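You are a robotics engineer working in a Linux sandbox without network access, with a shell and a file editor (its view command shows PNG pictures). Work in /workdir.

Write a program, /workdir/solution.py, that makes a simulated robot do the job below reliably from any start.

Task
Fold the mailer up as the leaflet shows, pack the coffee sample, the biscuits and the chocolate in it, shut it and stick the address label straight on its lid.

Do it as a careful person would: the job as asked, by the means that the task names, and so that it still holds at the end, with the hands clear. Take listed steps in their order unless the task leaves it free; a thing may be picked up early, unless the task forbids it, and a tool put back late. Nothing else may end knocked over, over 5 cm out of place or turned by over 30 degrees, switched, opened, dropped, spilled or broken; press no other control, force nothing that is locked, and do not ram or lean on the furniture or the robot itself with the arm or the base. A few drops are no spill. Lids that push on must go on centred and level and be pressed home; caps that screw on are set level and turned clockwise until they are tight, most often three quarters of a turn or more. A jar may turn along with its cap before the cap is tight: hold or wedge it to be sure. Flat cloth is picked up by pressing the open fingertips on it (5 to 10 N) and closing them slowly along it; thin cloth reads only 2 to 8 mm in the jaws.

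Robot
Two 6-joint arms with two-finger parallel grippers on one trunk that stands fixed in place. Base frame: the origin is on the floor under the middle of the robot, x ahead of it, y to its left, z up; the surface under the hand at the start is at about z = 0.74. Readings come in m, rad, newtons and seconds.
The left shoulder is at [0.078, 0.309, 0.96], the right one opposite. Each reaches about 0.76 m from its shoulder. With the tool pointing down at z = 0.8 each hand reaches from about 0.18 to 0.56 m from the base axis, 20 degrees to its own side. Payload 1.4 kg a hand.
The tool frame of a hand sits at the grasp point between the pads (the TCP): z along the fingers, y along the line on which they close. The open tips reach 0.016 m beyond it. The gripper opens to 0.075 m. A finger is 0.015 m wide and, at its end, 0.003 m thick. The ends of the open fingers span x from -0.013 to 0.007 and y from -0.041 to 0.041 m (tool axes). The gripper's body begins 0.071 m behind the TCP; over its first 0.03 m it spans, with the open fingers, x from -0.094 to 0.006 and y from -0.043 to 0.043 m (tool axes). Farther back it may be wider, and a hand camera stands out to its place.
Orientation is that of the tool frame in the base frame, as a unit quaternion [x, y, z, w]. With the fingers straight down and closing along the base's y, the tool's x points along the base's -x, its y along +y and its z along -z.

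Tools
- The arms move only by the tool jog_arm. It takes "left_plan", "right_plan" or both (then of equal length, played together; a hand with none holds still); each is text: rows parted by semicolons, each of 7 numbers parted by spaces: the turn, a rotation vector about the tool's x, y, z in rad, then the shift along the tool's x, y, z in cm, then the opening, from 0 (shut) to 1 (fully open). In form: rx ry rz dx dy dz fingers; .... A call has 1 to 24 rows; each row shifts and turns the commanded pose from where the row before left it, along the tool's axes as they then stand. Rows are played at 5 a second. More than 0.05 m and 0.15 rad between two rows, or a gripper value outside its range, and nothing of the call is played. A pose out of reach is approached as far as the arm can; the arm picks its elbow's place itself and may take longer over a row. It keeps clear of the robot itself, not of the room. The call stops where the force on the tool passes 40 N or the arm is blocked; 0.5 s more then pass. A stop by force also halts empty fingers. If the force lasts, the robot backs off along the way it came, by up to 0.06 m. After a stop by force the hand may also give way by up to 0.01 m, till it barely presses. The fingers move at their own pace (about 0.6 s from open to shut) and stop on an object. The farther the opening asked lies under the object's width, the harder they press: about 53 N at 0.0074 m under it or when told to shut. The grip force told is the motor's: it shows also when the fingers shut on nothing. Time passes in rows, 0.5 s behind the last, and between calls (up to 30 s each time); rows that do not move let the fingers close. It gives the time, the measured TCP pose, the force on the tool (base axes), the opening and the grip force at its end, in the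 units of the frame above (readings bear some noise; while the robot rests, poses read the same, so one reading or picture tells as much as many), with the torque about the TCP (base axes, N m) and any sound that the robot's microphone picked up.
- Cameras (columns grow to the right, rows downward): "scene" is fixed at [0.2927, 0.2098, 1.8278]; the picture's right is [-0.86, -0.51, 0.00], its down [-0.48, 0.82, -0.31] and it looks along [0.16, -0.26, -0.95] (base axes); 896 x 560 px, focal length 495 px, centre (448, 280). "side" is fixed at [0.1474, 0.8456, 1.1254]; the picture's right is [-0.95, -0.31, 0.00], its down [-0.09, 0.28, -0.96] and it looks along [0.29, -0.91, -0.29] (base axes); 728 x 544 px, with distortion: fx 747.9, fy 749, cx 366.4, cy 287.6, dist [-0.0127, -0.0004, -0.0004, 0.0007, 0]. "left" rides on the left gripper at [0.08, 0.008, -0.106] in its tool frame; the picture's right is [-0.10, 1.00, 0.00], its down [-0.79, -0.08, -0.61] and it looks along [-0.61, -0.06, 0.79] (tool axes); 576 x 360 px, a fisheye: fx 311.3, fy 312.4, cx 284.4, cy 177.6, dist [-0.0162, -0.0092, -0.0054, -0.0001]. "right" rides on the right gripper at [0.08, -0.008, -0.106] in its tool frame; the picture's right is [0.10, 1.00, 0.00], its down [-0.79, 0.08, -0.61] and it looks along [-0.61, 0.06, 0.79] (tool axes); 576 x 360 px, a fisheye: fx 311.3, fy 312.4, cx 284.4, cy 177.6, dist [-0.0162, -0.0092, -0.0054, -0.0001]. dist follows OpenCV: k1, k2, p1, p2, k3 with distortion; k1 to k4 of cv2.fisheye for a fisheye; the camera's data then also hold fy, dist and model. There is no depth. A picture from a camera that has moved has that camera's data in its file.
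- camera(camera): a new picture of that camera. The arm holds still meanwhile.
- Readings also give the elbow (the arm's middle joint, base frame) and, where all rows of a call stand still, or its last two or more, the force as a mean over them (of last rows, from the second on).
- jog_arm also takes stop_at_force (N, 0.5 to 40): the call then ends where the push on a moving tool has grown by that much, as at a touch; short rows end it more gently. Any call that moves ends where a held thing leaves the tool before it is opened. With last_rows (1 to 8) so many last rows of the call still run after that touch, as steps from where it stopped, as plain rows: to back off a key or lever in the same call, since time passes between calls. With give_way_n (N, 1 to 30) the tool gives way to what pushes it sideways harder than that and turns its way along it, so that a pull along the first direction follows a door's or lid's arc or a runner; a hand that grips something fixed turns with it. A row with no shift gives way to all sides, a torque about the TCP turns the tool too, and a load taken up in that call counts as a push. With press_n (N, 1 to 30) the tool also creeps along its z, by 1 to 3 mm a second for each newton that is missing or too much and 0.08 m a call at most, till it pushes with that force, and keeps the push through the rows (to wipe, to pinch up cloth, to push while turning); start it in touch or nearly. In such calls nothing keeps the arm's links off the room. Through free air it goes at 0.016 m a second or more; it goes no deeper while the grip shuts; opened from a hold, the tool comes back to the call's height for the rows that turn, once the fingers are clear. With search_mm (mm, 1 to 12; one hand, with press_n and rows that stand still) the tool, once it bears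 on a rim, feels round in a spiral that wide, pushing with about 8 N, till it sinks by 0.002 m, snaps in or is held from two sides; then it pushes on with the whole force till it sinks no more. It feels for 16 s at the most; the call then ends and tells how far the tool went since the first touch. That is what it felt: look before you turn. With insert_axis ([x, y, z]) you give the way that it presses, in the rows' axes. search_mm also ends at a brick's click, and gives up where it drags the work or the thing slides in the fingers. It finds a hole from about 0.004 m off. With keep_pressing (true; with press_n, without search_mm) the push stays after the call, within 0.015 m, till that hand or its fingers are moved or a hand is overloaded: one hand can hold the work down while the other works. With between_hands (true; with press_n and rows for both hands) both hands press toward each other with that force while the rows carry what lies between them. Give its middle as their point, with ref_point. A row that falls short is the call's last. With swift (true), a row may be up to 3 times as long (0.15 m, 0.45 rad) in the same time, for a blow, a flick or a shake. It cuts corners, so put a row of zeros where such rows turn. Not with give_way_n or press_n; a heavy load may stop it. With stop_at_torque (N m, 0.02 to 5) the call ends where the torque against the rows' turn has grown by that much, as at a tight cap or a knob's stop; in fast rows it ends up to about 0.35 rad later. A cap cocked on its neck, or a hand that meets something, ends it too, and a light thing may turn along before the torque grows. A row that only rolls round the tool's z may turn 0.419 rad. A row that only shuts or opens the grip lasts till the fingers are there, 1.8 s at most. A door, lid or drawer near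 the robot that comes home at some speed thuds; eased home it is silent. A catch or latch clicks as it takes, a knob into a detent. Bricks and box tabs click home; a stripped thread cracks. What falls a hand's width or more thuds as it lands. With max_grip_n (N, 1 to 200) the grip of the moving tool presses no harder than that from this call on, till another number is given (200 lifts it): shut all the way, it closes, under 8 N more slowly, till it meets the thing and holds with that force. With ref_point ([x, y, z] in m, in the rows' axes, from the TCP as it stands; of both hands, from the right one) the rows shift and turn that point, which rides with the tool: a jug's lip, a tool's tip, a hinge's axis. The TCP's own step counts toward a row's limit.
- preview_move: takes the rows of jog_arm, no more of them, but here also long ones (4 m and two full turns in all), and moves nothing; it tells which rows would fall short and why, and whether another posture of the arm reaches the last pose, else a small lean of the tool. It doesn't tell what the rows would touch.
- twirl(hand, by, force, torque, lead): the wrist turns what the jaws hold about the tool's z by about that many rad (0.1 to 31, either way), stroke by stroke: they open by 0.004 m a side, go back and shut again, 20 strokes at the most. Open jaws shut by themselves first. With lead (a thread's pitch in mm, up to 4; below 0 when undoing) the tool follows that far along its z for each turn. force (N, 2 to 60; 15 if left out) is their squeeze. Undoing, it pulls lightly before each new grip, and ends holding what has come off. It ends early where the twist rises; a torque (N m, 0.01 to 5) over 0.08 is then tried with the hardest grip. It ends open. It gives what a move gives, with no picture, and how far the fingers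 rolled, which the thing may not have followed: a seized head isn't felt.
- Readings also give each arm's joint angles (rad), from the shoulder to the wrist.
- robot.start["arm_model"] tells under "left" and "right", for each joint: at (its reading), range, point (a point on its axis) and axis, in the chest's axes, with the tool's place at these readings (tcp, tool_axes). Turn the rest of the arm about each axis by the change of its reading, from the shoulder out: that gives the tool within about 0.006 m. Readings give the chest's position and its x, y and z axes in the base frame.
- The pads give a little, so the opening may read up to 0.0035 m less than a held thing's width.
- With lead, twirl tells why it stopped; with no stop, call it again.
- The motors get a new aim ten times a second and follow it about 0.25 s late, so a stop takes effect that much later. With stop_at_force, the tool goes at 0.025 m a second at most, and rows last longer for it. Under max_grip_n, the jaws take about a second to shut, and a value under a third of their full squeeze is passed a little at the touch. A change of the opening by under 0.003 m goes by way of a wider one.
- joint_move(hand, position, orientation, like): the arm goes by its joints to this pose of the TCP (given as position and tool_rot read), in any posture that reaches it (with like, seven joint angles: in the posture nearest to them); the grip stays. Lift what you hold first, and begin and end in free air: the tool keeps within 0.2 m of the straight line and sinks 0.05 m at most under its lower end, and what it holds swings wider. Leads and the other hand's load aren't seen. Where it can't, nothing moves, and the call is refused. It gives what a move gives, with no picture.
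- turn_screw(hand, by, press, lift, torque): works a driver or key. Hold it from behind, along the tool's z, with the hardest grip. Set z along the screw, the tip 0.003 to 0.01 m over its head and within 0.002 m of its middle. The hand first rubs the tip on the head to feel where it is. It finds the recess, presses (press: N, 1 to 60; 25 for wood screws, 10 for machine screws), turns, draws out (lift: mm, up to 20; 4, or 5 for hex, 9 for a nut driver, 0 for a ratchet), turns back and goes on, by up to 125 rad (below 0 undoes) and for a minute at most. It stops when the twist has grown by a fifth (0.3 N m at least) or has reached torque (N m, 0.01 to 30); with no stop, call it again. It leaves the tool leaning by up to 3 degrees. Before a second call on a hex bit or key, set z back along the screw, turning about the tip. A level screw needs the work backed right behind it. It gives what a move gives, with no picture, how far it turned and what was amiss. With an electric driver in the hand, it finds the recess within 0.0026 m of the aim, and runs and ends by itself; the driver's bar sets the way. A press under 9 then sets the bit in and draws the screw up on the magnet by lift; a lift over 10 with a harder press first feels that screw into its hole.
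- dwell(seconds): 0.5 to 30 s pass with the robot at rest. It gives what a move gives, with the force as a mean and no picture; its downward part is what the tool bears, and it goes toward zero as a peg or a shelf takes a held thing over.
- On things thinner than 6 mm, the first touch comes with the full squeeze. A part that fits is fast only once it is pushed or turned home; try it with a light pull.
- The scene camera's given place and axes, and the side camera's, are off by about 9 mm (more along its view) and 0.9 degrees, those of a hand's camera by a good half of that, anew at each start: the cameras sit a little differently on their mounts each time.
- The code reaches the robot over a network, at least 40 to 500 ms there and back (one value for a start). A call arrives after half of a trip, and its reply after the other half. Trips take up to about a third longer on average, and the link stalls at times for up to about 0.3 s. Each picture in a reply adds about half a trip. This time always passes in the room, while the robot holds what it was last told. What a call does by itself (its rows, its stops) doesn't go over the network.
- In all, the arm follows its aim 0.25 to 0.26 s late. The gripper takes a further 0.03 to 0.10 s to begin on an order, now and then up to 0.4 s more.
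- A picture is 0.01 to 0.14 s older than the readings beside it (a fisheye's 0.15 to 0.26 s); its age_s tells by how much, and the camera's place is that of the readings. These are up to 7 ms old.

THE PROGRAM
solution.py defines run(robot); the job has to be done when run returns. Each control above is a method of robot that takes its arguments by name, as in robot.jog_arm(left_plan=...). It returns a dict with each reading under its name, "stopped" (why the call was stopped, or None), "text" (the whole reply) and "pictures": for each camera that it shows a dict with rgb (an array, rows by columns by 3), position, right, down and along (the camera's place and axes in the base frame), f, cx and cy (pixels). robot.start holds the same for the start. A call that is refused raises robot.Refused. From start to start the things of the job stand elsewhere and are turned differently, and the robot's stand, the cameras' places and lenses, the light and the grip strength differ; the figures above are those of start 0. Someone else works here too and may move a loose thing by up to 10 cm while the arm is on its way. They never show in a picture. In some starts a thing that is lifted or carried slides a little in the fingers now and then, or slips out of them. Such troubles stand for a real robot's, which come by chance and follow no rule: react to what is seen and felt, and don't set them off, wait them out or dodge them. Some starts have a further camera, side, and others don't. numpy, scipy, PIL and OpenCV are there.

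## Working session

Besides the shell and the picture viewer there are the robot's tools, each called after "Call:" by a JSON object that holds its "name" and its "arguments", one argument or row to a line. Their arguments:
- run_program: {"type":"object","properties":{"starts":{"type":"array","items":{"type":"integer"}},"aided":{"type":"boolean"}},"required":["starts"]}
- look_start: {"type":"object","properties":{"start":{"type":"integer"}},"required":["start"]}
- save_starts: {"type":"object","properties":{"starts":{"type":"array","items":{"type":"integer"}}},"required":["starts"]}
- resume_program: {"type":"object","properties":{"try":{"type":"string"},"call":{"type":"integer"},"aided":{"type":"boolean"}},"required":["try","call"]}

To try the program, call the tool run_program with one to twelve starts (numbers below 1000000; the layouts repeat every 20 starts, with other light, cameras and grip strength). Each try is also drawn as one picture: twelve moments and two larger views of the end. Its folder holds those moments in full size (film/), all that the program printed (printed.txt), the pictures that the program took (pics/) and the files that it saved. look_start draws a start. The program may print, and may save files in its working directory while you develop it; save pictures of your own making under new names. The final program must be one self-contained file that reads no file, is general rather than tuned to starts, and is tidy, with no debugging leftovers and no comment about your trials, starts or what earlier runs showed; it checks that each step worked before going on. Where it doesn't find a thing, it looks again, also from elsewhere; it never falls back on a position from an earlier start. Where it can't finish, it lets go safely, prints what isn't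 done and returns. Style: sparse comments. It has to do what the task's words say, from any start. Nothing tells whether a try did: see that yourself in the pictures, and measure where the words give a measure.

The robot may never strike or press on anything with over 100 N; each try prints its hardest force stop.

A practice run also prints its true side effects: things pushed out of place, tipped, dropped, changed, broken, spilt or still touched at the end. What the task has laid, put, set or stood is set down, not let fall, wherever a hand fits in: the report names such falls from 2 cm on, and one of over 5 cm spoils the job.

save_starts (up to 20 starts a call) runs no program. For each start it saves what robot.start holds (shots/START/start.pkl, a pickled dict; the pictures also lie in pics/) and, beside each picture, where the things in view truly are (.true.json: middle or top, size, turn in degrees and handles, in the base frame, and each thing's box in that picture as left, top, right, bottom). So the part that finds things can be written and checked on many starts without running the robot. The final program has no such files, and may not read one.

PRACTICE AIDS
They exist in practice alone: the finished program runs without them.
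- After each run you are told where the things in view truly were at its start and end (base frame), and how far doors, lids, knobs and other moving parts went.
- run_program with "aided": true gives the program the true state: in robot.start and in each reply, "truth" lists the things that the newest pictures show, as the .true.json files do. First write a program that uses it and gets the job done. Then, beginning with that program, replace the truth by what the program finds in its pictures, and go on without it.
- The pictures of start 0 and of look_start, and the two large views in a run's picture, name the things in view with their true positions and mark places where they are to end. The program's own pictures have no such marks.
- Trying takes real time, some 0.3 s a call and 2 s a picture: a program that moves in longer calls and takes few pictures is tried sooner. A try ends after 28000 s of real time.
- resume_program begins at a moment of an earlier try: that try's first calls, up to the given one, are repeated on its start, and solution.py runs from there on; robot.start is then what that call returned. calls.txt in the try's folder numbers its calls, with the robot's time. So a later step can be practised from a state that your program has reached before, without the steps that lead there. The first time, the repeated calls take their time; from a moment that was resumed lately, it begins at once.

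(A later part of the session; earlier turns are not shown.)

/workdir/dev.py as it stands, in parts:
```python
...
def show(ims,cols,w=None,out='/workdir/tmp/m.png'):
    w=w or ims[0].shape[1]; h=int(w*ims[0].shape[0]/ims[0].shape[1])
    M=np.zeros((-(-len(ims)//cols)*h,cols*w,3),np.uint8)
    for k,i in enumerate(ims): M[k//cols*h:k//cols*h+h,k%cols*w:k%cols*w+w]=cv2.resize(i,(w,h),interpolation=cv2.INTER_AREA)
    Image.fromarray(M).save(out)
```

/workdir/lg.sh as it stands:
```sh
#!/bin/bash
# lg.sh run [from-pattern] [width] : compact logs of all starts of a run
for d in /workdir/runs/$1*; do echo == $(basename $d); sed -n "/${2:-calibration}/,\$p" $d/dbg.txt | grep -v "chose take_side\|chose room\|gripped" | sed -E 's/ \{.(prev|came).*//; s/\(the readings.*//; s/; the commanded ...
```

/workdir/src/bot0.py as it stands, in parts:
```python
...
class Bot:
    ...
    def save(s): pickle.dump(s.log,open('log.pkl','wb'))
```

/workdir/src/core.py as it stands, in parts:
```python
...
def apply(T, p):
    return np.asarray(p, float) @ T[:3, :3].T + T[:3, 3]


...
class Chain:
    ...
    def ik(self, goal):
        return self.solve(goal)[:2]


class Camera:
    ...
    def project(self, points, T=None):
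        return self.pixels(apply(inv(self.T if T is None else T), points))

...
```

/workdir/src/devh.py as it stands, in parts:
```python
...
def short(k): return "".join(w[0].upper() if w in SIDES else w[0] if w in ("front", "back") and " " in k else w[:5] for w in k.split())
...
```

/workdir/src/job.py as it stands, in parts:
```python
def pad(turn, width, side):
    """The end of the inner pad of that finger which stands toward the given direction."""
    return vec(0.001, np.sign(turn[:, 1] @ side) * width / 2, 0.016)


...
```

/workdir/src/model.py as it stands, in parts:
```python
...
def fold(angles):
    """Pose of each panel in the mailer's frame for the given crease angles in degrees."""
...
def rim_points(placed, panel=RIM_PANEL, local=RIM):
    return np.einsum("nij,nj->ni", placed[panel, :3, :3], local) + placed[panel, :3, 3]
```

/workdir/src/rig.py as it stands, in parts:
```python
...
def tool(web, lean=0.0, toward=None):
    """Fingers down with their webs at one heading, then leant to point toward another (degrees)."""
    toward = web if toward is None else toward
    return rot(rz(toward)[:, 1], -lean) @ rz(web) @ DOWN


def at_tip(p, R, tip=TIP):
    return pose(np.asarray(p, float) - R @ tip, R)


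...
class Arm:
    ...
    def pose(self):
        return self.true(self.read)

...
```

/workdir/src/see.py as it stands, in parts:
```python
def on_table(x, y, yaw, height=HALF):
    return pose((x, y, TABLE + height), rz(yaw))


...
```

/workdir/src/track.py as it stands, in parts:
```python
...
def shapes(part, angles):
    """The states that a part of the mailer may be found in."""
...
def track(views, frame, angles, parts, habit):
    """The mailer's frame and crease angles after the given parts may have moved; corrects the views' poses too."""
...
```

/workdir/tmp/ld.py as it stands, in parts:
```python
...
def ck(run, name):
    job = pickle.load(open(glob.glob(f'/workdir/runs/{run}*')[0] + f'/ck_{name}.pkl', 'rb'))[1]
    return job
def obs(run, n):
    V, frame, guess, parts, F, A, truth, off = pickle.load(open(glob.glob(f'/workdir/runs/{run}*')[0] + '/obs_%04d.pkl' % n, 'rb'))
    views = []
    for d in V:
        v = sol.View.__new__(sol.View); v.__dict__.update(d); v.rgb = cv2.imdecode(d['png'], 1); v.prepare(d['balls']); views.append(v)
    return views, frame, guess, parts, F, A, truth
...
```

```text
truly, at the start (base frame, m): mailer middle [0.346, -0.016, 0.741], turned -73.0 degrees; coffee sample middle [0.522, 0.393, 0.756], turned -93.0 degrees; mailer inside top [0.35, -0.015, 0.743], turned -73.0 degrees; biscuits middle [0.616, 0.378, 0.756], turned -102.0 degrees; chocolate middle [0.708, 0.374, 0.756], turned -94.0 degrees; address label middle [0.42, -0.34, 0.815], turned -62.0 degrees; mailer front wall middle [0.256, -0.044, 0.741], turned to 0.0 degrees (shut 90.0, open 0.0); mailer right front ear middle [0.292, -0.155, 0.741], turned to -0.0 degrees (shut 90.0, open 0.0); mailer right outer wall middle [0.385, -0.139, 0.741],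 turned to -0.0 degrees (shut 90.0, open 0.0); mailer left front ear middle [0.222, 0.067, 0.741], turned to -0.0 degrees (shut 90.0, open 0.0); mailer right wall top middle [0.396, -0.176, 0.741], turned to 0.0 degrees (shut 90.0, open 0.0); mailer left outer wall middle [0.308, 0.107, 0.741], turned to -0.0 degrees (shut 90.0, open 0.0); mailer back wall middle [0.436, 0.012, 0.741], turned to -0.0 degrees (shut 90.0, open 0.0); mailer right inner wall middle [0.408, -0.213, 0.741], turned to 0.0 degrees (shut 90.0, open 0.0); mailer right back ear middle [0.47, -0.099, 0.741], turned to 0.0 degrees (shut 90.0, open 0.0); mailer left wall top middle [0.296, 0.144, 0.741], turned to 0.0 degrees (shut 90.0, open 0.0)
truly, at the end (base frame, m): mailer middle [0.383, -0.045, 0.741], turned -92.0 degrees; coffee sample middle [0.384, -0.044, 0.751], turned 88.0 degrees; mailer inside top [0.387, -0.045, 0.743], turned -92.0 degrees; biscuits middle [0.386, -0.044, 0.768], turned -92.0 degrees; chocolate middle [0.391, -0.041, 0.784], turned 89.0 degrees; address label middle [0.383, -0.043, 0.812], turned -87.0 degrees; label feeder middle [0.456, -0.321, 0.777], turned -62.0 degrees; mailer right wall top middle [0.38, -0.135, 0.813], turned to 80.7 degrees (shut 90.0, open 0.0); green t-shirt middle [0.453, 0.633, 0.784]; mailer right front ear middle [0.348, -0.133, 0.775], turned to 89.5 degrees (shut 90.0, open 0.0); mailer right outer wall middle [0.38, -0.138, 0.777], turned to 89.7 degrees (shut 90.0, open 0.0); mailer right inner wall middle [0.38, -0.131, 0.779], turned to 98.6 degrees (shut 90.0, open 0.0); mailer right lid wing middle [0.384, -0.125, 0.784], turned to 93.3 degrees (shut 90.0, open 0.0); mailer right back ear middle [0.413, -0.136, 0.776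], turned to 89.5 degrees (shut 90.0, open 0.0); mailer left wall top middle [0.386, 0.046, 0.813], turned to 84.2 degrees (shut 90.0, open 0.0); mailer lid middle [0.385, -0.045, 0.81], turned to 92.9 degrees (shut 90.0, open 0.0)
truly, parts that move: mailer front wall turns from 90 (shut) to 0 (open) degrees: 0 at the start, 0 to 161.6 on the way, 91.1 at the end; mailer right front ear turns from 90 (shut) to 0 (open) degrees: -0 at the start, -78.8 to 154 on the way, 89.5 at the end; mailer right outer wall turns from 90 (shut) to 0 (open) degrees: -0 at the start, -0 to 90.4 on the way, 89.7 at the end; mailer left front ear turns from 90 (shut) to 0 (open) degrees: -0 at the start, -78.8 to 163.2 on the way, 89.5 at the end; mailer right wall top turns from 90 (shut) to 0 (open) degrees: 0 at the start, 0 to 88.3 on the way, 80.7 at the end; mailer left outer wall turns from 90 (shut) to 0 (open) degrees: -0 at the start, -0.1 to 90.3 on the way, 89.6 at the end; mailer back wall turns from 90 (shut) to 0 (open) degrees: -0 at the start, -0 to 92.3 on the way, 89.4 at the end; mailer right inner wall turns from 90 (shut) to 0 (open) degrees: 0 at the start, 0 to 109.8 on the way, 98.6 at the end
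CRASH

start 53: the program ran to its end; ended at 2274 s after 2086 calls; force stops 1, the hardest at 40 N; side effects: none; picture: runs/085_start53/film.png
truly, at the start (base frame, m): mailer middle [0.343, -0.146, 0.741], turned -64.0 degrees; coffee sample middle [0.652, 0.213, 0.756], turned 88.0 degrees; mailer inside top [0.347, -0.144, 0.743], turned -64.0 degrees; biscuits middle [0.558, 0.226, 0.756], turned 79.0 degrees; chocolate middle [0.465, 0.228, 0.756], turned 87.0 degrees; address label middle [0.461, -0.471, 0.815], turned -87.0 degrees; mailer front wall middle [0.258, -0.187, 0.741], turned to 0.0 degrees (shut 90.0, open 0.0); mailer right outer wall middle [0.399, -0.262, 0.741], turned to -0.0 degrees (shut 90.0, open 0.0); mailer right front ear middle [0.31, -0.292, 0.741], turned to -0.0 degrees (shut 90.0, open 0.0); mailer back wall middle [0.428, -0.105, 0.741], turned to -0.0 degrees (shut 90.0, open 0.0); green t-shirt middle [0.453, 0.483, 0.784]; mailer right wall top middle [0.416, -0.297, 0.741], turned to 0.0 degrees (shut 90.0, open 0.0); mailer right back ear middle [0.478, -0.21, 0.741], turned to 0.0 degrees (shut 90.0, open 0.0); mailer left outer wall middle [0.287, -0.03, 0.741], turned to -0.0 degrees (shut 90.0, open 0.0); mailer left front ear middle [0.208, -0.082, 0.741], turned to -0.0 degrees (shut 90.0, open 0.0); mailer right inner wall middle [0.433, -0.332, 0.741], turned to 0.0 degrees (shut 90.0, open 0.0)
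truly, at the end (base frame, m): mailer middle [0.417, -0.066, 0.742], turned -65.0 degrees; coffee sample middle [0.655, 0.215, 0.756], turned 89.0 degrees; mailer inside top [0.421, -0.065, 0.743], turned -65.0 degrees; biscuits middle [0.561, 0.228, 0.756], turned 80.0 degrees; chocolate middle [0.469, 0.23, 0.756], turned 87.0 degrees; address label middle [0.461, -0.471, 0.815], turned -87.0 degrees; green t-shirt middle [0.453, 0.483, 0.784]; label feeder middle [0.501, -0.469, 0.777], turned -87.0 degrees; mailer right inner wall middle [0.484, -0.208, 0.784], turned to 28.5 degrees (shut 90.0, open 0.0); mailer right front ear middle [0.427, -0.162, 0.775], turned to 87.9 degrees (shut 90.0, open 0.0); mailer right wall top middle [0.487, -0.216, 0.748], turned to 74.4 degrees (shut 90.0, open 0.0); mailer left inner wall middle [0.33, 0.121, 0.742], turned to -0.0 degrees (shut 90.0, open 0.0); mailer right outer wall middle [0.472, -0.183, 0.743], turned to 2.1 degrees (shut 90.0, open 0.0); mailer front wall middle [0.364, -0.091, 0.777], turned to 91.1 degrees (shut 90.0, open 0.0); mailer left wall top middle [0.346, 0.086, 0.742], turned to 0.0 degrees (shut 90.0, open 0.0); gift goods board middle [0.561, 0.224, 0.744], turned 84.0 degrees
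truly, parts that move: mailer front wall turns from 90 (shut) to 0 (open) degrees: 0 at the start, 0 to 161.9 on the way, 91.1 at the end; mailer right outer wall turns from 90 (shut) to 0 (open) degrees: -0 at the start, -13.1 to 90.3 on the way, 2.1 at the end; mailer right front ear turns from 90 (shut) to 0 (open) degrees: -0 at the start, -78.9 to 160.8 on the way, 87.9 at the end; mailer back wall turns from 90 (shut) to 0 (open) degrees: -0 at the start, -0.1 to 92.3 on the way, 38.7 at the end; mailer right wall top turns from 90 (shut) to 0 (open) degrees: 0 at the start, 0 to 146.1 on the way, 74.4 at the end; mailer right back ear turns from 90 (shut) to 0 (open) degrees: 0 at the start, 0 to 172 on the way, 89.3 at the end; mailer left outer wall turns from 90 (shut) to 0 (open) degrees: -0 at the start, -0 to 12.8 on the way, 0.3 at the end; mailer left front ear turns from 90 (shut) to 0 (open) degrees: -0 at the start, -78.9 to 160.1 on the way, 86.2 at the end
CRASH

start 47: the program ran to its end; ended at 1527 s after 1500 calls; force stops 0; side effects: none; picture: runs/085_start47/film.png
truly, at the start (base frame, m): mailer middle [0.322, -0.022, 0.741], turned -114.0 degrees; coffee sample middle [0.489, 0.388, 0.756], turned -88.0 degrees; mailer inside top [0.326, -0.024, 0.743], turned -114.0 degrees; biscuits middle [0.584, 0.381, 0.756], turned -97.0 degrees; chocolate middle [0.676, 0.386, 0.756], turned -89.0 degrees; address label middle [0.384, -0.337, 0.815], turned -62.0 degrees; mailer front wall middle [0.236, 0.016, 0.741], turned to 0.0 degrees (shut 90.0, open 0.0); mailer right front ear middle [0.19, -0.091, 0.741], turned to -0.0 degrees (shut 90.0, open 0.0); mailer right outer wall middle [0.271, -0.14, 0.741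], turned to -0.0 degrees (shut 90.0, open 0.0); mailer back wall middle [0.409, -0.06, 0.741], turned to -0.0 degrees (shut 90.0, open 0.0); mailer right wall top middle [0.255, -0.176, 0.741], turned to 0.0 degrees (shut 90.0, open 0.0); mailer left front ear middle [0.284, 0.122, 0.741], turned to -0.0 degrees (shut 90.0, open 0.0); mailer right back ear middle [0.361, -0.166, 0.741], turned to 0.0 degrees (shut 90.0, open 0.0); mailer left outer wall middle [0.374, 0.096, 0.741], turned to -0.0 degrees (shut 90.0, open 0.0); mailer right inner wall middle [0.24, -0.211, 0.741], turned to 0.0 degrees (shut 90.0, open 0.0); mailer left back ear middle [0.454, 0.047, 0.741], turned to 0.0 degrees (shut 90.0, open 0.0)
truly, at the end (base frame, m): mailer middle [0.38, -0.034, 0.741], turned -94.0 degrees; coffee sample middle [0.379, -0.031, 0.751], turned 87.0 degrees; mailer inside top [0.384, -0.034, 0.743], turned -94.0 degrees; biscuits middle [0.38, -0.033, 0.768], turned -93.0 degrees; chocolate middle [0.385, -0.033, 0.784], turned 87.0 degrees; address label middle [0.378, -0.031, 0.812], turned -88.0 degrees; label feeder middle [0.42, -0.318, 0.777], turned -62.0 degrees; mailer right wall top middle [0.373, -0.124, 0.813], turned to 83.5 degrees (shut 90.0, open 0.0); green t-shirt middle [0.452, 0.633, 0.784]; mailer right front ear middle [0.341, -0.121, 0.775], turned to 89.5 degrees (shut 90.0, open 0.0); mailer right outer wall middle [0.373, -0.127, 0.777], turned to 89.6 degrees (shut 90.0, open 0.0); mailer right inner wall middle [0.373, -0.12, 0.778], turned to 95.9 degrees (shut 90.0, open 0.0); mailer right lid wing middle [0.377, -0.111, 0.784], turned to 99.9 degrees (shut 90.0, open 0.0); mailer right back ear middle [0.406, -0.126, 0.776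], turned to 89.5 degrees (shut 90.0, open 0.0); gift goods board middle [0.581, 0.385, 0.744], turned -92.0 degrees; mailer left wall top middle [0.387, 0.056, 0.813], turned to 86.6 degrees (shut 90.0, open 0.0)
truly, parts that move: mailer front wall turns from 90 (shut) to 0 (open) degrees: 0 at the start, 0 to 161.5 on the way, 91.1 at the end; mailer right front ear turns from 90 (shut) to 0 (open) degrees: -0 at the start, -78.6 to 156.7 on the way, 89.5 at the end; mailer right outer wall turns from 90 (shut) to 0 (open) degrees: -0 at the start, -0.8 to 90.4 on the way, 89.6 at the end; mailer back wall turns from 90 (shut) to 0 (open) degrees: -0 at the start, -0.2 to 92.3 on the way, 89.4 at the end; mailer right wall top turns from 90 (shut) to 0 (open) degrees: 0 at the start, 0 to 90.3 on the way, 83.5 at the end; mailer left front ear turns from 90 (shut) to 0 (open) degrees: -0 at the start, -78.6 to 160.9 on the way, 89.5 at the end; mailer right back ear turns from 90 (shut) to 0 (open) degrees: 0 at the start, 0 to 172 on the way, 89.5 at the end; mailer left outer wall turns from 90 (shut) to 0 (open) degrees: -0 at the start, -0.1 to 90.3 on the way, 89.6 at the end
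CRASH
```

```bash
cd /workdir; for s in 40 45 52 48 51 47 42 56 59 58; do ./lg.sh 085_start$s "chose stick_label" 200 | grep -v " see (\|CHECKPOINT\|card above\|chose square\|chose smooth\|chose stick" | sed -E "s/'name': 'address label', //; s/'size.*'yaw/'yaw/; s/'foot.*\}//" | head -24; done
```

```text
== 085_start40
[1200] chose <lambda> 0 right 52 0 90 lack 0.0
[1228] under r tip [-25.9 0.5 1.3] miss [0.6 0.5 1.3] w 22.1 f [0. -2. 3.]
[1230] label r tip [-26.6 0.4 3.6] miss [-0.1 0.4 0.6] w 22.1 f [2. -2. -4.]
[1231] pinched r tip [-25.4 0.3 8.9] miss [1.1 0.3 5.9] w 0.0 f [-1. -0. 1.]
[1248] solid 0.62 1.00
[1248] held label far [-7.3 -1.7 -1.7] turn -1.07 true {'centre': [0.377, -0.05, 0.848], 'yaw': -95.0, 'tilt': 40,  -9
[1254] solid 0.63 1.00
[1254] held label far [-0.6 1. -1.9] turn -0.72 true {'centre': [0.384, -0.048, 0.847], 'yaw': -95.0, 'tilt': 41,  -94
[1323] label on lid (array([3.7, -2.7]), np.float64(-0.813668978649724))
[1361] label on lid (array([4.1, -15.2]), np.float64(-0.8482564392604602))
[1361] END real=3494 pics=235
== 085_start45
[1468] chose <lambda> 12 right 45 0 90 lack 2.4
[1506] under r tip [-29. 0.5 -4.8] miss [-2.5 0.5 -4.8] w 22.4 f [2. -2. -5.]
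[1514] label r tip [-26.5 0. 2.3] miss [0. 0. -0.7] w 22.0 f [-1. 0. -3.]
[1515] pinched r tip [-20.1 -1.6 12.4] miss [6.4 -1.6 9.4] w 0.1 f [-1. 1. 1.]
[1537] solid 0.53 1.00
[1537] held label far [-3.6 0.8 -2.1] turn 1.75 true {'centre': [0.393, -0.035, 0.851], 'yaw': -94.0, 'tilt': 47,  -94
[1548] solid 0.52 1.00
[1548] held label far [-2. -3.4 -2.4] turn -0.35 true {'centre': [0.395, -0.038, 0.85], 'yaw': -96.0, 'tilt': 47,  -94.
[1555] solid 0.49 1.00
[1555] held label far [0.8 3.2 -2.2] turn 0.12 true {'centre': [0.397, -0.032, 0.851], 'yaw': -96.0, 'tilt': 47,  -94.
[1630] label on lid (array([8.4, -1.]), np.float64(-0.8084972361755277))
[1668] label on lid (array([7.3, -0.8]), np.float64(-1.1925932892404414))
[1668] END real=4584 pics=290
== 085_start52
[1655] chose <lambda> 0 right 52 0 90 lack 0.0
[1675] under r tip [-27.1 -0.6 -1.7] miss [-0.6 -0.6 -1.7] w 22.0 f [-2. -1. -2.]
[1681] label r tip [-27.4 0.1 1.3] miss [-0.9 0.1 -1.7] w 22.0 f [-7. -1. 2.]
[1682] pinched r tip [-25.4 -0.1 6.8] miss [1.1 -0.1 3.8] w 0.3 f [-4. -0. 2.]
[1705] solid 0.66 1.00
[1705] held label far [-2.5 2.8 -1.6] turn -1.24 true {'centre': [0.381, -0.039, 0.848], 'yaw': -96.0, 'tilt': 41,  -96
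[1713] solid 0.64 0.97
[1713] held label far [-1.4 -2.9 -1.4] turn -1.60 true {'centre': [0.381, -0.045, 0.844], 'yaw': -96.0, 'tilt': 42,  -
[1719] solid 0.65 1.00
[1719] held label far [1.3 2.5 -1.6] turn 0.60 true {'centre': [0.385, -0.04, 0.848], 'yaw': -95.0, 'tilt': 41,  -96.00
[1786] label on lid (array([5.1, -1.]), np.float64(1.1504893544874835))
[1826] label on lid (array([3.1, -0.8]), np.float64(0.18004738205655746))
[1826] END real=4214 pics=318
== 085_start48
[1306] chose <lambda> 4 right 52 -12 90 lack 0.8
[1326] under r tip [-28.8 0.7 -2.6] miss [-2.3 0.7 -2.6] w 22.0 f [-3. -2. 3.]
[1334] label r tip [-27.1 -0.1 2.2] miss [-0.6 -0.1 -0.8] w 22.3 f [2. 2. -5.]
[1335] pinched r tip [-19.6 -0. 15.5] miss [6.9 -0. 12.5] w 0.0 f [0. 1. 3.]
[1354] solid 0.64 0.95
[1354] held label far [-3. 2.1 -2.7] turn -4.06 true {'centre': [0.359, -0.038, 0.842], 'yaw': -95.0, 'tilt': 39,  -91
[1363] solid 0.63 0.99
[1363] held label far [1.3 1.1 -2.5] turn 0.35 true {'centre': [0.364, -0.041, 0.843], 'yaw': -91.0, 'tilt': 39,  -91.
[1428] label on lid (array([5.3, -4.7]), np.float64(-2.802216579862246))
[1473] label on lid (array([5.1, -13.2]), np.float64(-3.59006802281563))
[1473] END real=3396 pics=242
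== 085_start51
[1317] chose <lambda> 17 right 52 24 -90 lack 3.4
[1345] under r tip [-27.4 0.8 -0.2] miss [-0.9 0.8 -0.2] w 21.9 f [-3. 3. 0.]
[1352] label r tip [-26.8 0.3 2.5] miss [-0.3 0.3 -0.5] w 21.9 f [-5. 3. 3.]
[1353] pinched r tip [-24.5 -0.8 9.7] miss [2. -0.8 6.7] w 1.6 f [-2. 1. 2.]
[1377] solid 0.64 0.66
[1377] held label far [-4.2 1.5 0.7] turn 0.24 true {'centre': [0.391, -0.042, 0.854], 'yaw': -83.0, 'tilt': 40,  -91.
[1383] solid 0.67 0.87
[1383] held label far [-2.4 -1.4 0.4] turn 0.18 true {'centre': [0.393, -0.046, 0.851], 'yaw': -83.0, 'tilt': 42,  -91
[1446] label on lid (array([-2.1, 2.]), np.float64(5.128613564383474))
[1484] label on lid (array([-2.3, 1.6]), np.float64(5.067373360249903))
[1484] CRASH Failed('the label is not seen to lie straight on the lid') ['shut_and_label:2399']
[1484] END real=3432 pics=269
== 085_start47
[1310] chose <lambda> 17 right 52 24 -90 lack 3.4
[1337] under r tip [-27.2 2.3 -1.7] miss [-0.7 2.3 -1.7] w 22.1 f [-2. 2. 2.]
[1345] label r tip [-26.7 2.2 2.2] miss [-0.2 2.2 -0.8] w 22.1 f [-0. 0. -1.]
[1346] pinched r tip [-23.3 1.4 9.] miss [3.2 1.4 6.] w 0.2 f [0. -2. 0.]
[1369] solid 0.67 0.98
[1369] held label far [-0.2 3.4 0.5] turn 2.64 true {'centre': [0.389, -0.028, 0.856], 'yaw': -87.0, 'tilt': 40,  -95.
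[1378] solid 0.62 0.93
[1378] held label far [-1. -2.4 0.5] turn -2.44 true {'centre': [0.39, -0.032, 0.853], 'yaw': -90.0, 'tilt': 40,  -95.
[1388] solid 0.65 0.95
[1388] held label far [-2.5 1. 0.5] turn 0.53 true {'centre': [0.388, -0.03, 0.852], 'yaw': -87.0, 'tilt': 41,  -95.00
[1456] label on lid (array([-4.6, 2.5]), np.float64(5.547073295636606))
[1500] label on lid (array([-5.7, 2.4]), np.float64(5.882330813560568))
[1500] CRASH Failed('the label is not seen to lie straight on the lid') ['shut_and_label:2399']
[1500] END real=3752 pics=254
== 085_start42
[1180] chose <lambda> 17 right 52 24 -90 lack 9.7
[1180] plan peel_label fetch right lack 6.3 reach choice 0
[1209] under r tip [-26.7 -1.7 0.5] miss [-0.2 -1.7 0.5] w 21.8 f [-3. 8. -0.]
[1217] label r tip [-26.7 -1.3 3.2] miss [-0.2 -1.3 0.2] w 21.8 f [1. -2. -1.]
[1218] pinched r tip [-23.3 0.3 10.6] miss [3.2 0.3 7.6] w 2.2 f [2. -2. -0.]
[1220] plan lay_label transfer right lack 6.3 reach choice 0
[1233] plan line_up lay_label right lack 7.2 reach choice 0
[1241] solid 0.63 0.98
[1241] held label far [-9.4 4.2 -0.7] turn 2.30 true {'centre': [0.359, -0.029, 0.851], 'yaw': -86.0, 'tilt': 42,  -94
[1241] plan line_up lay_label right lack 11.7 reach choice 0
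[1251] solid 0.61 0.97
[1251] held label far [-1.5 -0.6 -1.3] turn 0.49 true {'centre': [0.367, -0.032, 0.847], 'yaw': -88.0, 'tilt': 42,  -94
[1251] plan lay_label transfer right lack 11.7 reach choice 0
[1263] MISHAP the label is not on the lid the right arm cannot reach [0.3 -0. 0.9]
[1318] label on lid None
[1318] STAGE FAILED the label is not on the lid
[1390] MISHAP the label is not on the lid the label is not to be seen
[1429] MISHAP the label is not on the lid the label is not to be seen
[1468] MISHAP the label is not on the lid the label is not to be seen
[1507] MISHAP the label is not on the lid the label is not to be seen
[1546] MISHAP the label is not on the lid the label is not to be seen
[1549] STAGE FAILED the label is not on the lid (the label is not to be seen)
[1621] MISHAP the label is not on the lid the label is not to be seen
== 085_start56
[1200] PREVIEW left hand would fall short: row 23 (row 23: the arm would meet the robot's body; short by 0.009 m and 0.035 rad; no clear posture reaches the last pose from here; it does with the tool 
[1226] chose <lambda> 0 right 52 0 90 lack 0.0
[1252] under r tip [-26.4 -1.7 1.4] miss [0.1 -1.7 1.4] w 22.1 f [1. 1. -3.]
[1256] label r tip [-26.3 -0.2 3.1] miss [0.2 -0.2 0.1] w 22.0 f [-2. -1. 2.]
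[1257] pinched r tip [-20. -1.1 12.7] miss [6.5 -1.1 9.7] w 0.0 f [-2. 1. 2.]
[1349] label on lid None
[1349] STAGE FAILED the label is not on the lid
[1419] MISHAP the label is not on the lid the label is not to be seen
[1458] MISHAP the label is not on the lid the label is not to be seen
[1497] MISHAP the label is not on the lid the label is not to be seen
[1536] MISHAP the label is not on the lid the label is not to be seen
[1575] MISHAP the label is not on the lid the label is not to be seen
[1578] STAGE FAILED the label is not on the lid (the label is not to be seen)
[1649] MISHAP the label is not on the lid the label is not to be seen
[1688] MISHAP the label is not on the lid the label is not to be seen
[1727] MISHAP the label is not on the lid the label is not to be seen
[1766] MISHAP the label is not on the lid the label is not to be seen
[1805] MISHAP the label is not on the lid the label is not to be seen
[1808] STAGE FAILED the label is not on the lid (the label is not to be seen)
[1808] CRASH Failed('the label is not on the lid (the label is not to be seen)') ['shut_and_label:2393', 'attempt:2378', 'attempt:2374', 'stick_label:2236', 'until:1374']
[1808] END real=4447 pics=443
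== 085_start59
[1224] chose <lambda> 0 right 52 0 90 lack 0.0
[1240] under r tip [-26.5 -0.7 -0.5] miss [0. -0.7 -0.5] w 22.0 f [-4. 1. 2.]
[1249] label r tip [-28.3 -0.4 0.5] miss [-1.8 -0.4 -2.5] w 22.0 f [-3. -1. 2.]
[1250] STOPPED stopped in row 1 (right hand): the force on the tool passed its limit at 40 N
[1250] MISHAP the label is not on the lid a move ended early: stopped in row 1 (right hand): the force on the tool passed its limit at 40 N
[1292] MISHAP the label is not on the lid the label is not to be seen
[1331] MISHAP the label is not on the lid the label is not to be seen
[1370] MISHAP the label is not on the lid the label is not to be seen
[1409] MISHAP the label is not on the lid the label is not to be seen
[1412] STAGE FAILED the label is not on the lid (the label is not to be seen)
[1484] MISHAP the label is not on the lid the label is not to be seen
[1523] MISHAP the label is not on the lid the label is not to be seen
[1562] MISHAP the label is not on the lid the label is not to be seen
[1601] MISHAP the label is not on the lid the label is not to be seen
[1640] MISHAP the label is not on the lid the label is not to be seen
[1643] STAGE FAILED the label is not on the lid (the label is not to be seen)
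[1714] MISHAP the label is not on the lid the label is not to be seen
[1753] MISHAP the label is not on the lid the label is not to be seen
[1792] MISHAP the label is not on the lid the label is not to be seen
[1831] MISHAP the label is not on the lid the label is not to be seen
[1870] MISHAP the label is not on the lid the label is not to be seen
[1873] STAGE FAILED the label is not on the lid (the label is not to be seen)
[1873] CRASH Failed('the label is not on the lid (the label is not to be seen)') ['shut_and_label:2393', 'attempt:2378', 'attempt:2374', 'stick_label:2236', 'until:1374']
== 085_start58
[1317] chose <lambda> 0 right 52 0 90 lack 0.0
[1344] under r tip [-26.4 -0.7 0.7] miss [0.1 -0.7 0.7] w 22.0 f [-2. 1. 3.]
[1353] label r tip [-28. 0.3 0.5] miss [-1.5 0.3 -2.5] w 22.0 f [-5. 1. 2.]
[1354] STOPPED stopped in row 1 (right hand): the force on the tool passed its limit at 40 N
[1354] MISHAP the label is not on the lid a move ended early: stopped in row 1 (right hand): the force on the tool passed its limit at 40 N
[1372] chose <lambda> 0 right 52 0 90 lack 0.0
[1384] STOPPED stopped in row 4 (right hand): the force on the tool passed its limit at 40 N
[1384] MISHAP the label is not on the lid a move ended early: stopped in row 4 (right hand): the force on the tool passed its limit at 40 N
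[1402] chose <lambda> 0 right 52 0 90 lack 0.0
[1420] under r tip [-42.8 -1.9 -9.8] miss [-16.1 -1.8 -9.8] w 23.2 f [-20. 12. 16.]
[1427] label r tip [-42.3 -2.1 -9.5] miss [-15.6 -2.1 -12.5] w 23.7 f [-17. 12. 12.]
[1428] pinched r tip [-30.4 4.7 2.3] miss [-3.7 4.8 -0.7] w 9.8 f [-12. 11. 7.]
[1430] STOPPED stopped in row 5 (right hand): the held thing left the tool
[1451] MISHAP the label is not on the lid the label stayed on its feeder
[1469] chose <lambda> 0 right 52 0 90 lack 0.0
[1479] STOPPED stopped in row 4 (right hand): the force on the tool passed its limit at 40 N
[1479] MISHAP the label is not on the lid a move ended early: stopped in row 4 (right hand): the force on the tool passed its limit at 40 N
[1497] chose <lambda> 0 right 52 0 90 lack 0.0
[1514] under r tip [-42.6 -2.1 -9.5] miss [-16. -2. -9.5] w 22.7 f [-20. 14. 14.]
[1521] label r tip [-42.3 -2. -8.4] miss [-15.7 -1.9 -11.4] w 22.8 f [-11. 11. 8.]
[1522] pinched r tip [-35.4 2.6 -3.5] miss [-8.8 2.7 -6.5] w 5.8 f [-14. 10. 8.]
[1524] STOPPED stopped in row 4 (right hand): the held thing left the tool
[1547] MISHAP the label is not on the lid the label stayed on its feeder
```

```bash
cd /workdir; ./lg.sh 085_start54 "chose close" 170 | head -42; ./lg.sh 085_start48 "chose fold_front" 190 | head -24; grep -h "probe" runs/085_start{40,45,52,56}/dbg.txt | tr -s ' ' | cut -c1-70 | paste - - - -
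```

```text
== 085_start54
[944] chose close 0 (0.345 -0.031 1) lack 0.0
[957] see (0.346 -0.031 1) err [5.8 6.3] 0.7 156/350 Router=84/90
[960] see (0.348 -0.032 2) err [7.6 5.3] 1.2 469/843 Router=84/90 WIDE
[960] see (0.349 -0.031 2) err [8.3 6.4] 1.1 480/872 Router=84/90 WIDE
[975] see (0.347 -0.032 2) err [6.2 7.3] 0.0 324/494 lid=-2/-1
[986] STOPPED stopped in row 1 (left hand): the held thing left the tool
[988] wing l tip [66.6 64.2 121.8] miss [-4.4 -0.3 -5.4] w 5.6 f [0. -2. -0.]
[995] see (0.344 -0.039 1) err [4.5 0.7] -0.5 329/431 Lwing=87/93 lid=-5/-2 tuck=3/4
[1006] wing l tip [71. 65.2 127.4] miss [-2.4 0.7 0.5] w 4.7 f [-5. -0. -0.]
[1013] see (0.343 -0.039 1) err [3.7 0.2] -1.5 277/376 Lwing=97/99 lid=-5/-2 tuck=2/5
[1027] see (0.344 -0.036 1) err [4.9 3.6] -1.1 258/327
[1038] see (0.345 -0.037 1) err [5.2 1.8] -0.9 202/236 lid=-6/-3 tilt 1
[1047] wing r tip [72.9 -68.5 122.4] miss [-2.2 -4. -4.3] w 5.1 f [-3. 1. 0.]
[1054] see (0.345 -0.034 0) err [8. 3.] -1.4 196/247 Rwing=92/94 lid=-6/-2 tuck=3/4 Router=84/90 tilt 2
[1065] chose bend_tuck 0 left lack 0.0
[1078] see (0.342 -0.034 0) err [4.7 4.4] -1.4 248/399
[1098] CHECKPOINT bend_tuck_left t=1081 real=2769 pics=205
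[1101] see (0.340 -0.040 0) err [1.3 1.6] -0.5 495/670 lid=-5/-1 tuck=53/51
[1101] chose shut_lid 0 left lack 0.0
[1112] see (0.342 -0.039 -1) err [3.3 2.6] -1.9 133/172
[1129] probe held [-3.2 -2.6] lid=35 tuck=89
[1133] probe bent [-3.1 -4.6] lid=29 tuck=115
[1137] probe in [-3.1 -5.6] lid=44 tuck=115
[1140] probe home [-8.1 -5.8] lid=20 tuck=80
[1152] see (0.379 0.083 4) err [6.2 -0.6] -0.3 601/735 lid=14/17 tuck=62/63 back=86
[1152] chose shut_lid 0 left lack 0.0
[1161] see (0.380 0.090 5) err [6.5 6.1] -0.1 150/163
[1181] probe held [-7. -5.6] lid=66 tuck=84
[1185] probe bent [-2.8 -3.8] lid=70 tuck=90 front=90
[1189] probe in [0.2 -4.] lid=79 tuck=78
[1192] probe home [0.2 -3.] lid=91 tuck=41
[1204] see (0.385 0.094 1) err [6.1 6.9] -0.4 532/747 lid=54/56 tuck=50/55 back=86
[1208] see (0.385 0.086 1) err [6.1 -1.3] -0.4 492/656 front=97/91
[1208] card above 0.39 3296
[1210] see (0.385 0.086 1) err [5.9 -1.3] -0.4 497/655 lid=54/56 tuck=51/55 front=97/91
[1212] chose shut_lid 0 left lack 0.0
[1225] see (0.385 0.085 1) err [6.1 -1.6] -0.5 367/444 front=97/91
[1238] probe held [-6.1 0.7] lid=77 tuck=67
[1242] probe bent [-1.1 3.7] lid=80 tuck=73 front=91
[1246] probe in [-0. 4.7] lid=88 tuck=57
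[1249] probe home [-0. 4.7] lid=91 tuck=40
== 085_start48
[334] chose fold_front 0 (0.375 -0.035 0) right lack 1.3
[345] see (0.346 -0.030 -1) err [1.3 -0.7] -0.3 416/482 Lbear=97/91 Rbear=97/91
[370] see (0.373 -0.036 -0) err [1.3 -0.7] -0.4 685/805 floor=-0 back=41/40 Rbear=97/91
[380] see (0.373 -0.037 -0) err [1.2 -1.] -0.3 482/541 Rbear=97/91
[396] see (0.372 -0.040 -1) err [-10.8 0.4] -1.1 450/684 floor=36 Rbear=97/91 tilt 35
[432] see (0.377 -0.041 -1) err [0.7 -0.7] -0.2 723/914 front=38/37 floor=-0 back=38/38 Rfear=-1/0 Lfear=-0/0 Rbear=97/91
[452] see (0.377 -0.041 -1) err [1.2 -0.7] -0.2 429/518 Rbear=97/91
[458] force {'r': array([-7., -4., 32.])} move
[458] over r tip [-27.5 -54.3 17.2] miss [-20. -4.3 5.8] w 0.1 f [-7. -4. 32.]
[459] force {'r': array([-6., -4., 31.])} fold_over
[464] see (0.377 -0.042 -1) err [1. -0.9] -0.1 480/586 front=94/93 floor=-0 back=38/38 Rfear=-41/-43 Lfear=102/-43 Rbear=97/91
[491] see (0.376 -0.042 -1) err [-0. -1.3] 0.1 521/627 Lfear=102/-43 Rbear=97/91
[520] see (0.376 -0.041 -1) err [0. -0.6] -0.1 630/782 Rfear=87/86 front=89/88 Lfear=102/-43
[531] see (0.377 -0.041 -1) err [1.2 -0.7] -0.1 1049/1253 floor=-2 back=38
[531] CHECKPOINT fold_front_right t=488 real=1029 pics=87
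[532] chose fold_side 0 (0.377 -0.041 -1) left lack 4.7
[555] see (0.377 -0.039 -1) err [1.5 -1.9] 0.2 486/604 back=88/87 Louter=1 Ltop=-0 Linner=0 tilt 1
[603] see (0.385 -0.039 -4) err [1.1 -0.4] 0.1 365/540 back=88/88 Louter=44 Ltop=45/38 Linner=5/12
[603] plan approach roll_side left lack 4.7 left front ear choice 1
[614] STOPPED stopped in row 4 (left hand): the held thing left the tool
[619] seat 0 l tip [3.7 95.8 18.] miss [-3.4 4.6 6.7] w 8.6 f [-6. 3. 25.]
[627] TEXT heard: click, click
[627] seat 2 l tip [3.6 96.4 11.3] miss [-3.6 5.2 -0.1] w 9.5 f [-4. 0. 26.]
[1135] probe held [-1.5 -0.2] lid=38 tuck=84	[1139] probe bent [-0.5 -0.3] lid=52 tuck=112 front=87	[1143] probe in [ 1.5 -0.3] lid=64 tuck=110	[1146] probe home [ 1.5 -0.3] lid=99 tuck=80
[1394] probe held [-0.5 -0.6] lid=37 tuck=84	[1398] probe bent [ 0.5 -0.5] lid=51 tuck=110 front=86	[1402] probe in [ 0.5 -0.5] lid=69 tuck=114	[1405] probe home [ 0.5 -0.5] lid=99 tuck=80
[1589] probe held [11.8 -0.3] lid=49 tuck=64	[1593] probe bent [11.8 -0.3] lid=65 tuck=86 front=84	[1597] probe in [11.8 -0.3] lid=76 tuck=91	[1600] probe home [9.7 0.6] lid=99 tuck=80
[1160] probe held [-0.7 -0.5] lid=46 tuck=77	[1164] probe bent [ 5.3 -0.8] lid=63 tuck=98 front=87	[1168] probe in [ 6.3 -0.9] lid=79 tuck=99	[1171] probe home [ 3.3 -0.7] lid=98 tuck=80
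```

```bash
cd /workdir; ./lg.sh 085_start53 "chose fold_side" 170 | head -24; cd tmp; python3 - <<'E'
from ld import *
job=ck("085_start42","close")
arm=job.rig.right
print(np.degrees(arm.chain.range).round() if hasattr(arm.chain,'range') else arm.chain.__dict__.keys())
for run in ("085_start42","085_start47","085_start40","085_start52","085_start59"):
    job=ck(run,"close"); arm=job.rig.right; L=job.label; print(run, show([L]))
    for skew in (-110,-90,-70,-45,-24,0,24,45,70,90,110):
        out=[]
        for web in (90,-90):
            ok=[lean for lean in range(30,95,5) if arm.chain.ik(L@at_tip((-0.0265,0,0),tool(skew+web,lean,skew)))[1]>0.03]
            out.append(max(ok,default=0))
        print(skew,out,end='  ')
    print()
print('lid')
L=on_table(0.375,-0.035,0)@pose((0,0,0.072))
for skew in (-110,-90,-70,-45,-24,0,24,45,70,90,110):
    print(skew,[max([lean for lean in range(30,95,5) if arm.chain.ik(L@at_tip((-0.0265,0,0),tool(skew+web,lean,skew)))[1]>0.03],default=0) for web in (90,-90)],end='  ')
E
```

```text
== 085_start53
[475] chose fold_side 1 (0.375 -0.040 16) right lack 0.2
[496] see (0.376 -0.042 17) err [-0.5 -0.3] 0.6 583/647 back=89/89 Router=0 Rtop=-0 Rinner=0
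[536] see (0.383 -0.044 21) err [-0.6 -0.5] 0.3 431/612 back=88/88 Router=45 Rtop=49/33 Rinner=9/9 Lbear=96/87
[546] seat 0 r tip [10.1 -137.2 3.] miss [-5. -46. -9.9] w 0.1 f [2. -8. 10.]
[554] STOPPED stopped in row 6 (right hand): the force on the tool passed its limit at 40 N
[554] MISHAP the right wall is not locked a move ended early: stopped in row 6 (right hand): the force on the tool passed its limit at 40 N
[563] see (0.369 -0.016 9) err [0.3 0.1] -0.1 450/587 Router=26 Rtop=55 Rinner=15 floor=-1 back=87/89 Lbear=96/103
[575] see (0.367 -0.020 9) err [0. -0.4] 0.2 1247/1432 floor=0 back=43 Rtop=55/61
[611] see (0.373 -0.045 16) err [-0.6 -0.4] 0.6 752/954 floor=0 back=41/42
[637] see (0.374 -0.050 16) err [-0.8 0.3] 0.2 665/794 back=88/89 Router=22 Rtop=55 Rinner=17
[681] see (0.384 -0.052 20) err [-1.3 -0.5] -0.7 479/616 back=88/89 Router=28 Rtop=46 Rinner=21/10 Lbear=96/86
[684] see (0.384 -0.053 20) err [-1.2 -0.5] -0.7 512/648 Router=24 Rtop=49 Rinner=23/10 Lbear=96/86
[688] see (0.384 -0.053 20) err [-0.7 -0.6] -0.5 506/654 back=88/89 Router=24 Rtop=50 Rinner=22/10 Lbear=96/86
[730] see (0.390 -0.053 23) err [-0.9 -0.3] 0.2 498/670 back=85/85 Router=31 Rtop=43 Rinner=19/10 Lbear=96/84
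[733] see (0.390 -0.053 23) err [-1. -0.3] 0.2 530/700 Router=28 Rtop=45 Rinner=20/10 Lbear=96/84
[747] see (0.387 -0.053 21) err [-0.9 0.5] 0.0 1212/1495 floor=1 back=43 Rinner=20/10 Rtop=45/61 Router=28/23
[759] see (0.387 -0.053 21) err [-0.7 0.6] -0.1 470/563 Lbear=96/84
[781] see (0.378 -0.045 17) err [-0.3 0.3] 0.3 727/975 floor=-1 back=41/43
[805] see (0.379 -0.049 16) err [0.5 0.9] -0.2 663/779 back=87/88 Router=22 Rtop=50 Rinner=22 Lbear=96/91 tilt 1
[848] see (0.381 -0.050 17) err [0.9 0.2] 0.3 456/635 back=86/87 Router=22 Rtop=0 Rinner=-0/10
[851] see (0.381 -0.050 17) err [0.8 -0.] 0.3 458/635 Router=23 Rtop=0 Rinner=-0/10
[855] see (0.380 -0.050 17) err [0.6 -0.1] 0.2 454/635 back=86/87 Router=23 Rtop=0 Rinner=-0/10
[885] see (0.381 -0.050 17) err [0. -0.2] 0.4 447/640 back=85/86 Router=22 Rtop=0 Rinner=-0/10
dict_keys(['q0', 'lo', 'hi', 'point', 'axis', 'T0'])
085_start42 (0.395 -0.546 24)
-110 [85, 80]  -90 [75, 65]  -70 [65, 65]  -45 [65, 70]  -24 [75, 80]  0 [0, 85]  24 [0, 60]  45 [0, 30]  70 [0, 0]  90 [0, 0]  110 [0, 0]  
085_start47 (0.380 -0.340 28)
-110 [80, 85]  -90 [85, 0]  -70 [75, 0]  -45 [55, 45]  -24 [45, 65]  0 [0, 80]  24 [90, 85]  45 [80, 75]  70 [60, 55]  90 [45, 40]  110 [40, 35]  
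085_start40 (0.424 -0.491 -14)
-110 [50, 0]  -90 [75, 0]  -70 [85, 0]  -45 [75, 70]  -24 [65, 65]  0 [65, 70]  24 [0, 80]  45 [0, 85]  70 [0, 65]  90 [0, 40]  110 [0, 0]  
085_start52 (0.563 -0.408 -33)
-110 [0, 0]  -90 [0, 0]  -70 [0, 0]  -45 [85, 0]  -24 [90, 80]  0 [80, 75]  24 [75, 75]  45 [75, 80]  70 [85, 90]  90 [0, 85]  110 [0, 0]  
085_start59 (0.509 -0.317 -14)
-110 [0, 0]  -90 [30, 0]  -70 [65, 0]  -45 [85, 0]  -24 [80, 75]  0 [70, 65]  24 [65, 70]  45 [70, 80]  70 [0, 85]  90 [0, 70]  110 [0, 40]  
lid
-110 [0, 0]  -90 [0, 0]  -70 [30, 0]  -45 [60, 0]  -24 [85, 0]  0 [85, 0]  24 [70, 65]  45 [65, 65]  70 [65, 75]  90 [0, 85]  110 [0, 85]  
```

```bash
cd /workdir; cat tmp/ob.py | head -30; cd tmp; cat > ov.py <<'E'
from ld import *
from PIL import Image
def draw(v,frame,angles,col=(0,255,0),im=None):
    im=v.rgb.copy() if im is None else im
    px=v.project(apply(frame,rim_points(fold(angles))))
    for p in px:
        if np.isfinite(p).all() and abs(p).max()<2000: im[np.clip(int(round(p[1])),0,im.shape[0]-1),np.clip(int(round(p[0])),0,im.shape[1]-1)]=col
    return im
def tile(v,frame,im):
    if v.hand is None:
        c=v.project(frame[None,:3,3])[0].astype(int); im=np.pad(im,((200,200),(200,200),(0,0)))[c[1]+110:c[1]+290,c[0]+56:c[0]+344]
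    return cv2.resize(im,(640,400),interpolation=cv2.INTER_LINEAR)
if __name__=='__main__':
    rows=[]
    for a in sys.argv[1:]:
        run,n=a.split(':'); views, frame, guess, parts, F, A, truth = obs(run,int(n))
        fr,ang,agree,seen=track(views,frame,guess,parts,0)
        print(a,{short(k):round(ang[k]) for p in parts for k in shapes(p,guess)[0]},{short(k):v for k,v in A.items()})
        row=[tile(v,fr,draw(v,fr,ang)) for v in views]; row+=[0*row[0]]*(3-len(row)); rows.append(np.hstack(row))
    Image.fromarray(np.vstack(rows)).save('m.png')
E
python3 ov.py 085_start53:536 085_start54:957 085_start54:1101; python3 - <<'E'
from ld import *
for n in (464,520,531):
    views, frame, guess, parts, F, A, truth = obs("085_start48",n)
    fr,ang,agree,seen=track(views,frame,guess,["left front ear","right front ear"],0); print(n,ang["left front ear"],ang["right front ear"])
E
grep -h -m3 "calib\|cal " ../runs/085_start54/dbg.txt | cut -c1-250; grep -o "err \[[^]]*\]" ../runs/085_start54/dbg.txt | tr -s ' ' | sed 's/err //' | tr '\n' ' '
```

```text
import sys,pickle,glob,cv2,numpy as np
# ob.py out cols width run:obs[:views] ...
ims=[]
for a in sys.argv[3:]:
    p=a.split(':'); d=glob.glob('/workdir/runs/'+p[0]+'*')[0]
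    V=pickle.load(open(d+'/obs_%04d.pkl'%int(p[1]),'rb'))[0]
    for k,v in enumerate(V):
        if len(p)>2 and str(k) not in p[2]: continue
        im=cv2.imdecode(v['png'],1)[...,::-1]
        if v['hand'] is None: im=im[130:400,260:692]
        w=int(sys.argv[2]); im=cv2.resize(np.ascontiguousarray(im),(w,w*5//8),interpolation=cv2.INTER_CUBIC)
        cv2.putText(im,p[0][-2:]+' '+p[1]+' '+str(v['hand']),(4,14),0,0.5,(0,255,255),1); ims.append(im)
c=int(sys.argv[1])
while len(ims)%c: ims.append(0*ims[0])
cv2.imwrite('/workdir/tmp/m.png',np.vstack([np.hstack(ims[i:i+c]) for i in range(0,len(ims),c)]))
085_start53:536 {'back': 88, 'Router': 44, 'Rtop': 49, 'Rinner': 10} {'Lbear': 86.9, 'Lfear': 87.9, 'Louter': 0.7, 'Rinner': 9.1, 'Ltop': 0.1, 'Lwing': 0.1, 'back': 87.7, 'Rwing': 0.1, 'Rtop': 33.3, 'front': 92.3}
085_start54:957 {} {'tuck': -0.0, 'Rwing': 0.2, 'lid': -0.3, 'Rtop': 83.3, 'Lwing': 1.0, 'Rbear': 89.6, 'back': 83.6, 'Rinner': 96.1, 'Router': 89.6, 'Rfear': 89.5}
085_start54:1101 {'lid': -5, 'tuck': 53} {'tuck': 50.7, 'Lwing': 98.8, 'lid': -1.1, 'Ltop': 80.1, 'Rwing': 94.0, 'Lbear': 89.8, 'Linner': 99.3, 'Louter': 89.7, 'Lfear': 89.5, 'back': 83.3}
464 105.64961176754383 -41.831792699318534
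520 -38.955191768763754 86.59978756909939
531 -42.27266469115393 86.24695675745491
[43] calibration [6, 6] 0.72
[44] CHECKPOINT cal t=54 real=110 pics=14 {'prev': 13, 'jog_': 56, 'came': 35} cpu 5
[0.3 0.5] [0.3 0.5] [0.3 0.5] [0.4 0.5] [ 1.1 -0. ] [1. 0.3] [1.1 0.3] [1.2 0.1] [1.2 0.2] [1.3 0.4] [1.2 0.1] [ 1.6 -0. ] [ 1. -0.1] [1.1 0.4] [1.1 0.5] [ 1.9 -0.4] [ 1.8 -0.3] [-8.4 1. ] [ 1.5 -0.4] [ 1.7 -0.6] [ 1.1 -1. ] [ 1.1 -0.3] [1. 0.4] [1. 0.9] [1.4 0.7] [2.5 0.4] [ 1.6 -0.3] [ 2.5 -0.7] [-5. 0.1] [ 2.5 -0.3] [2.5 1.1] [1.6 1.2] [2.2 0. ] [0.9 3.3] [ 3.9 -0.3] [3.9 2.6] [3.9 6.3] [3.9 7. ] [3.6 8. ] [4. 1.6] [3.8 6. ] [3.9 6.3] [3.7 1.4] [4.5 0.7] [4.4 0.1] [ 4.4 -0.1] [4.6 0.3] [4.4 1.7] [4.2 6. ] [5.8 6.3] [7.6 5.3] [8.3 6.4] [6.2 7.3] [4.5 0.7] [3.7 0.2] [4.9 3.6] [5.2 1.8] [8. 3.] [4.7 4.4] [1.3 1.6] [3.3 2.6] [ 6.2 -0.6] [6.5 6.1] [6.1 6.9] [ 6.1 -1.3] [ 5.9 -1.3] [ 6.1 -1.6] [ 7.4 -1.8] [ 7.3 -1.8] [ 7. -1.8] [ 6.7 -1.7] [ 6.7 -2. ] [ 6.5 -2. ] [ 6.7 -2.2] [ 6.2 -1.6] [ 6.1 -1.9] [ 5.8 -1.8] [ 6.1 -1.8] [ 4.8 -1.6] [ 4.7 -1.9] [ 4.5 -1.8] [ 4.5 -1.7] [ 3.7 -1.5] [ 3.5 -1.7] [ 3.4 -1.7] [ 3.5 -1.3] [ 3.6 -1.6] [ 3.6 -1.6] [ 3.6 -1.4] [ 4.2 -1.5] [ 4.2 -1.7] [ 4.2 -1.7] [ 4.4 -1.7] [ 3.4 -0.9] [ 3.3 -1.2] [ 3.3 -1.2] [ 3.3 -0.7] [ 2.6 -0.9] [ 2.5 -1.2] [ 2.4 -1.2] 
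```

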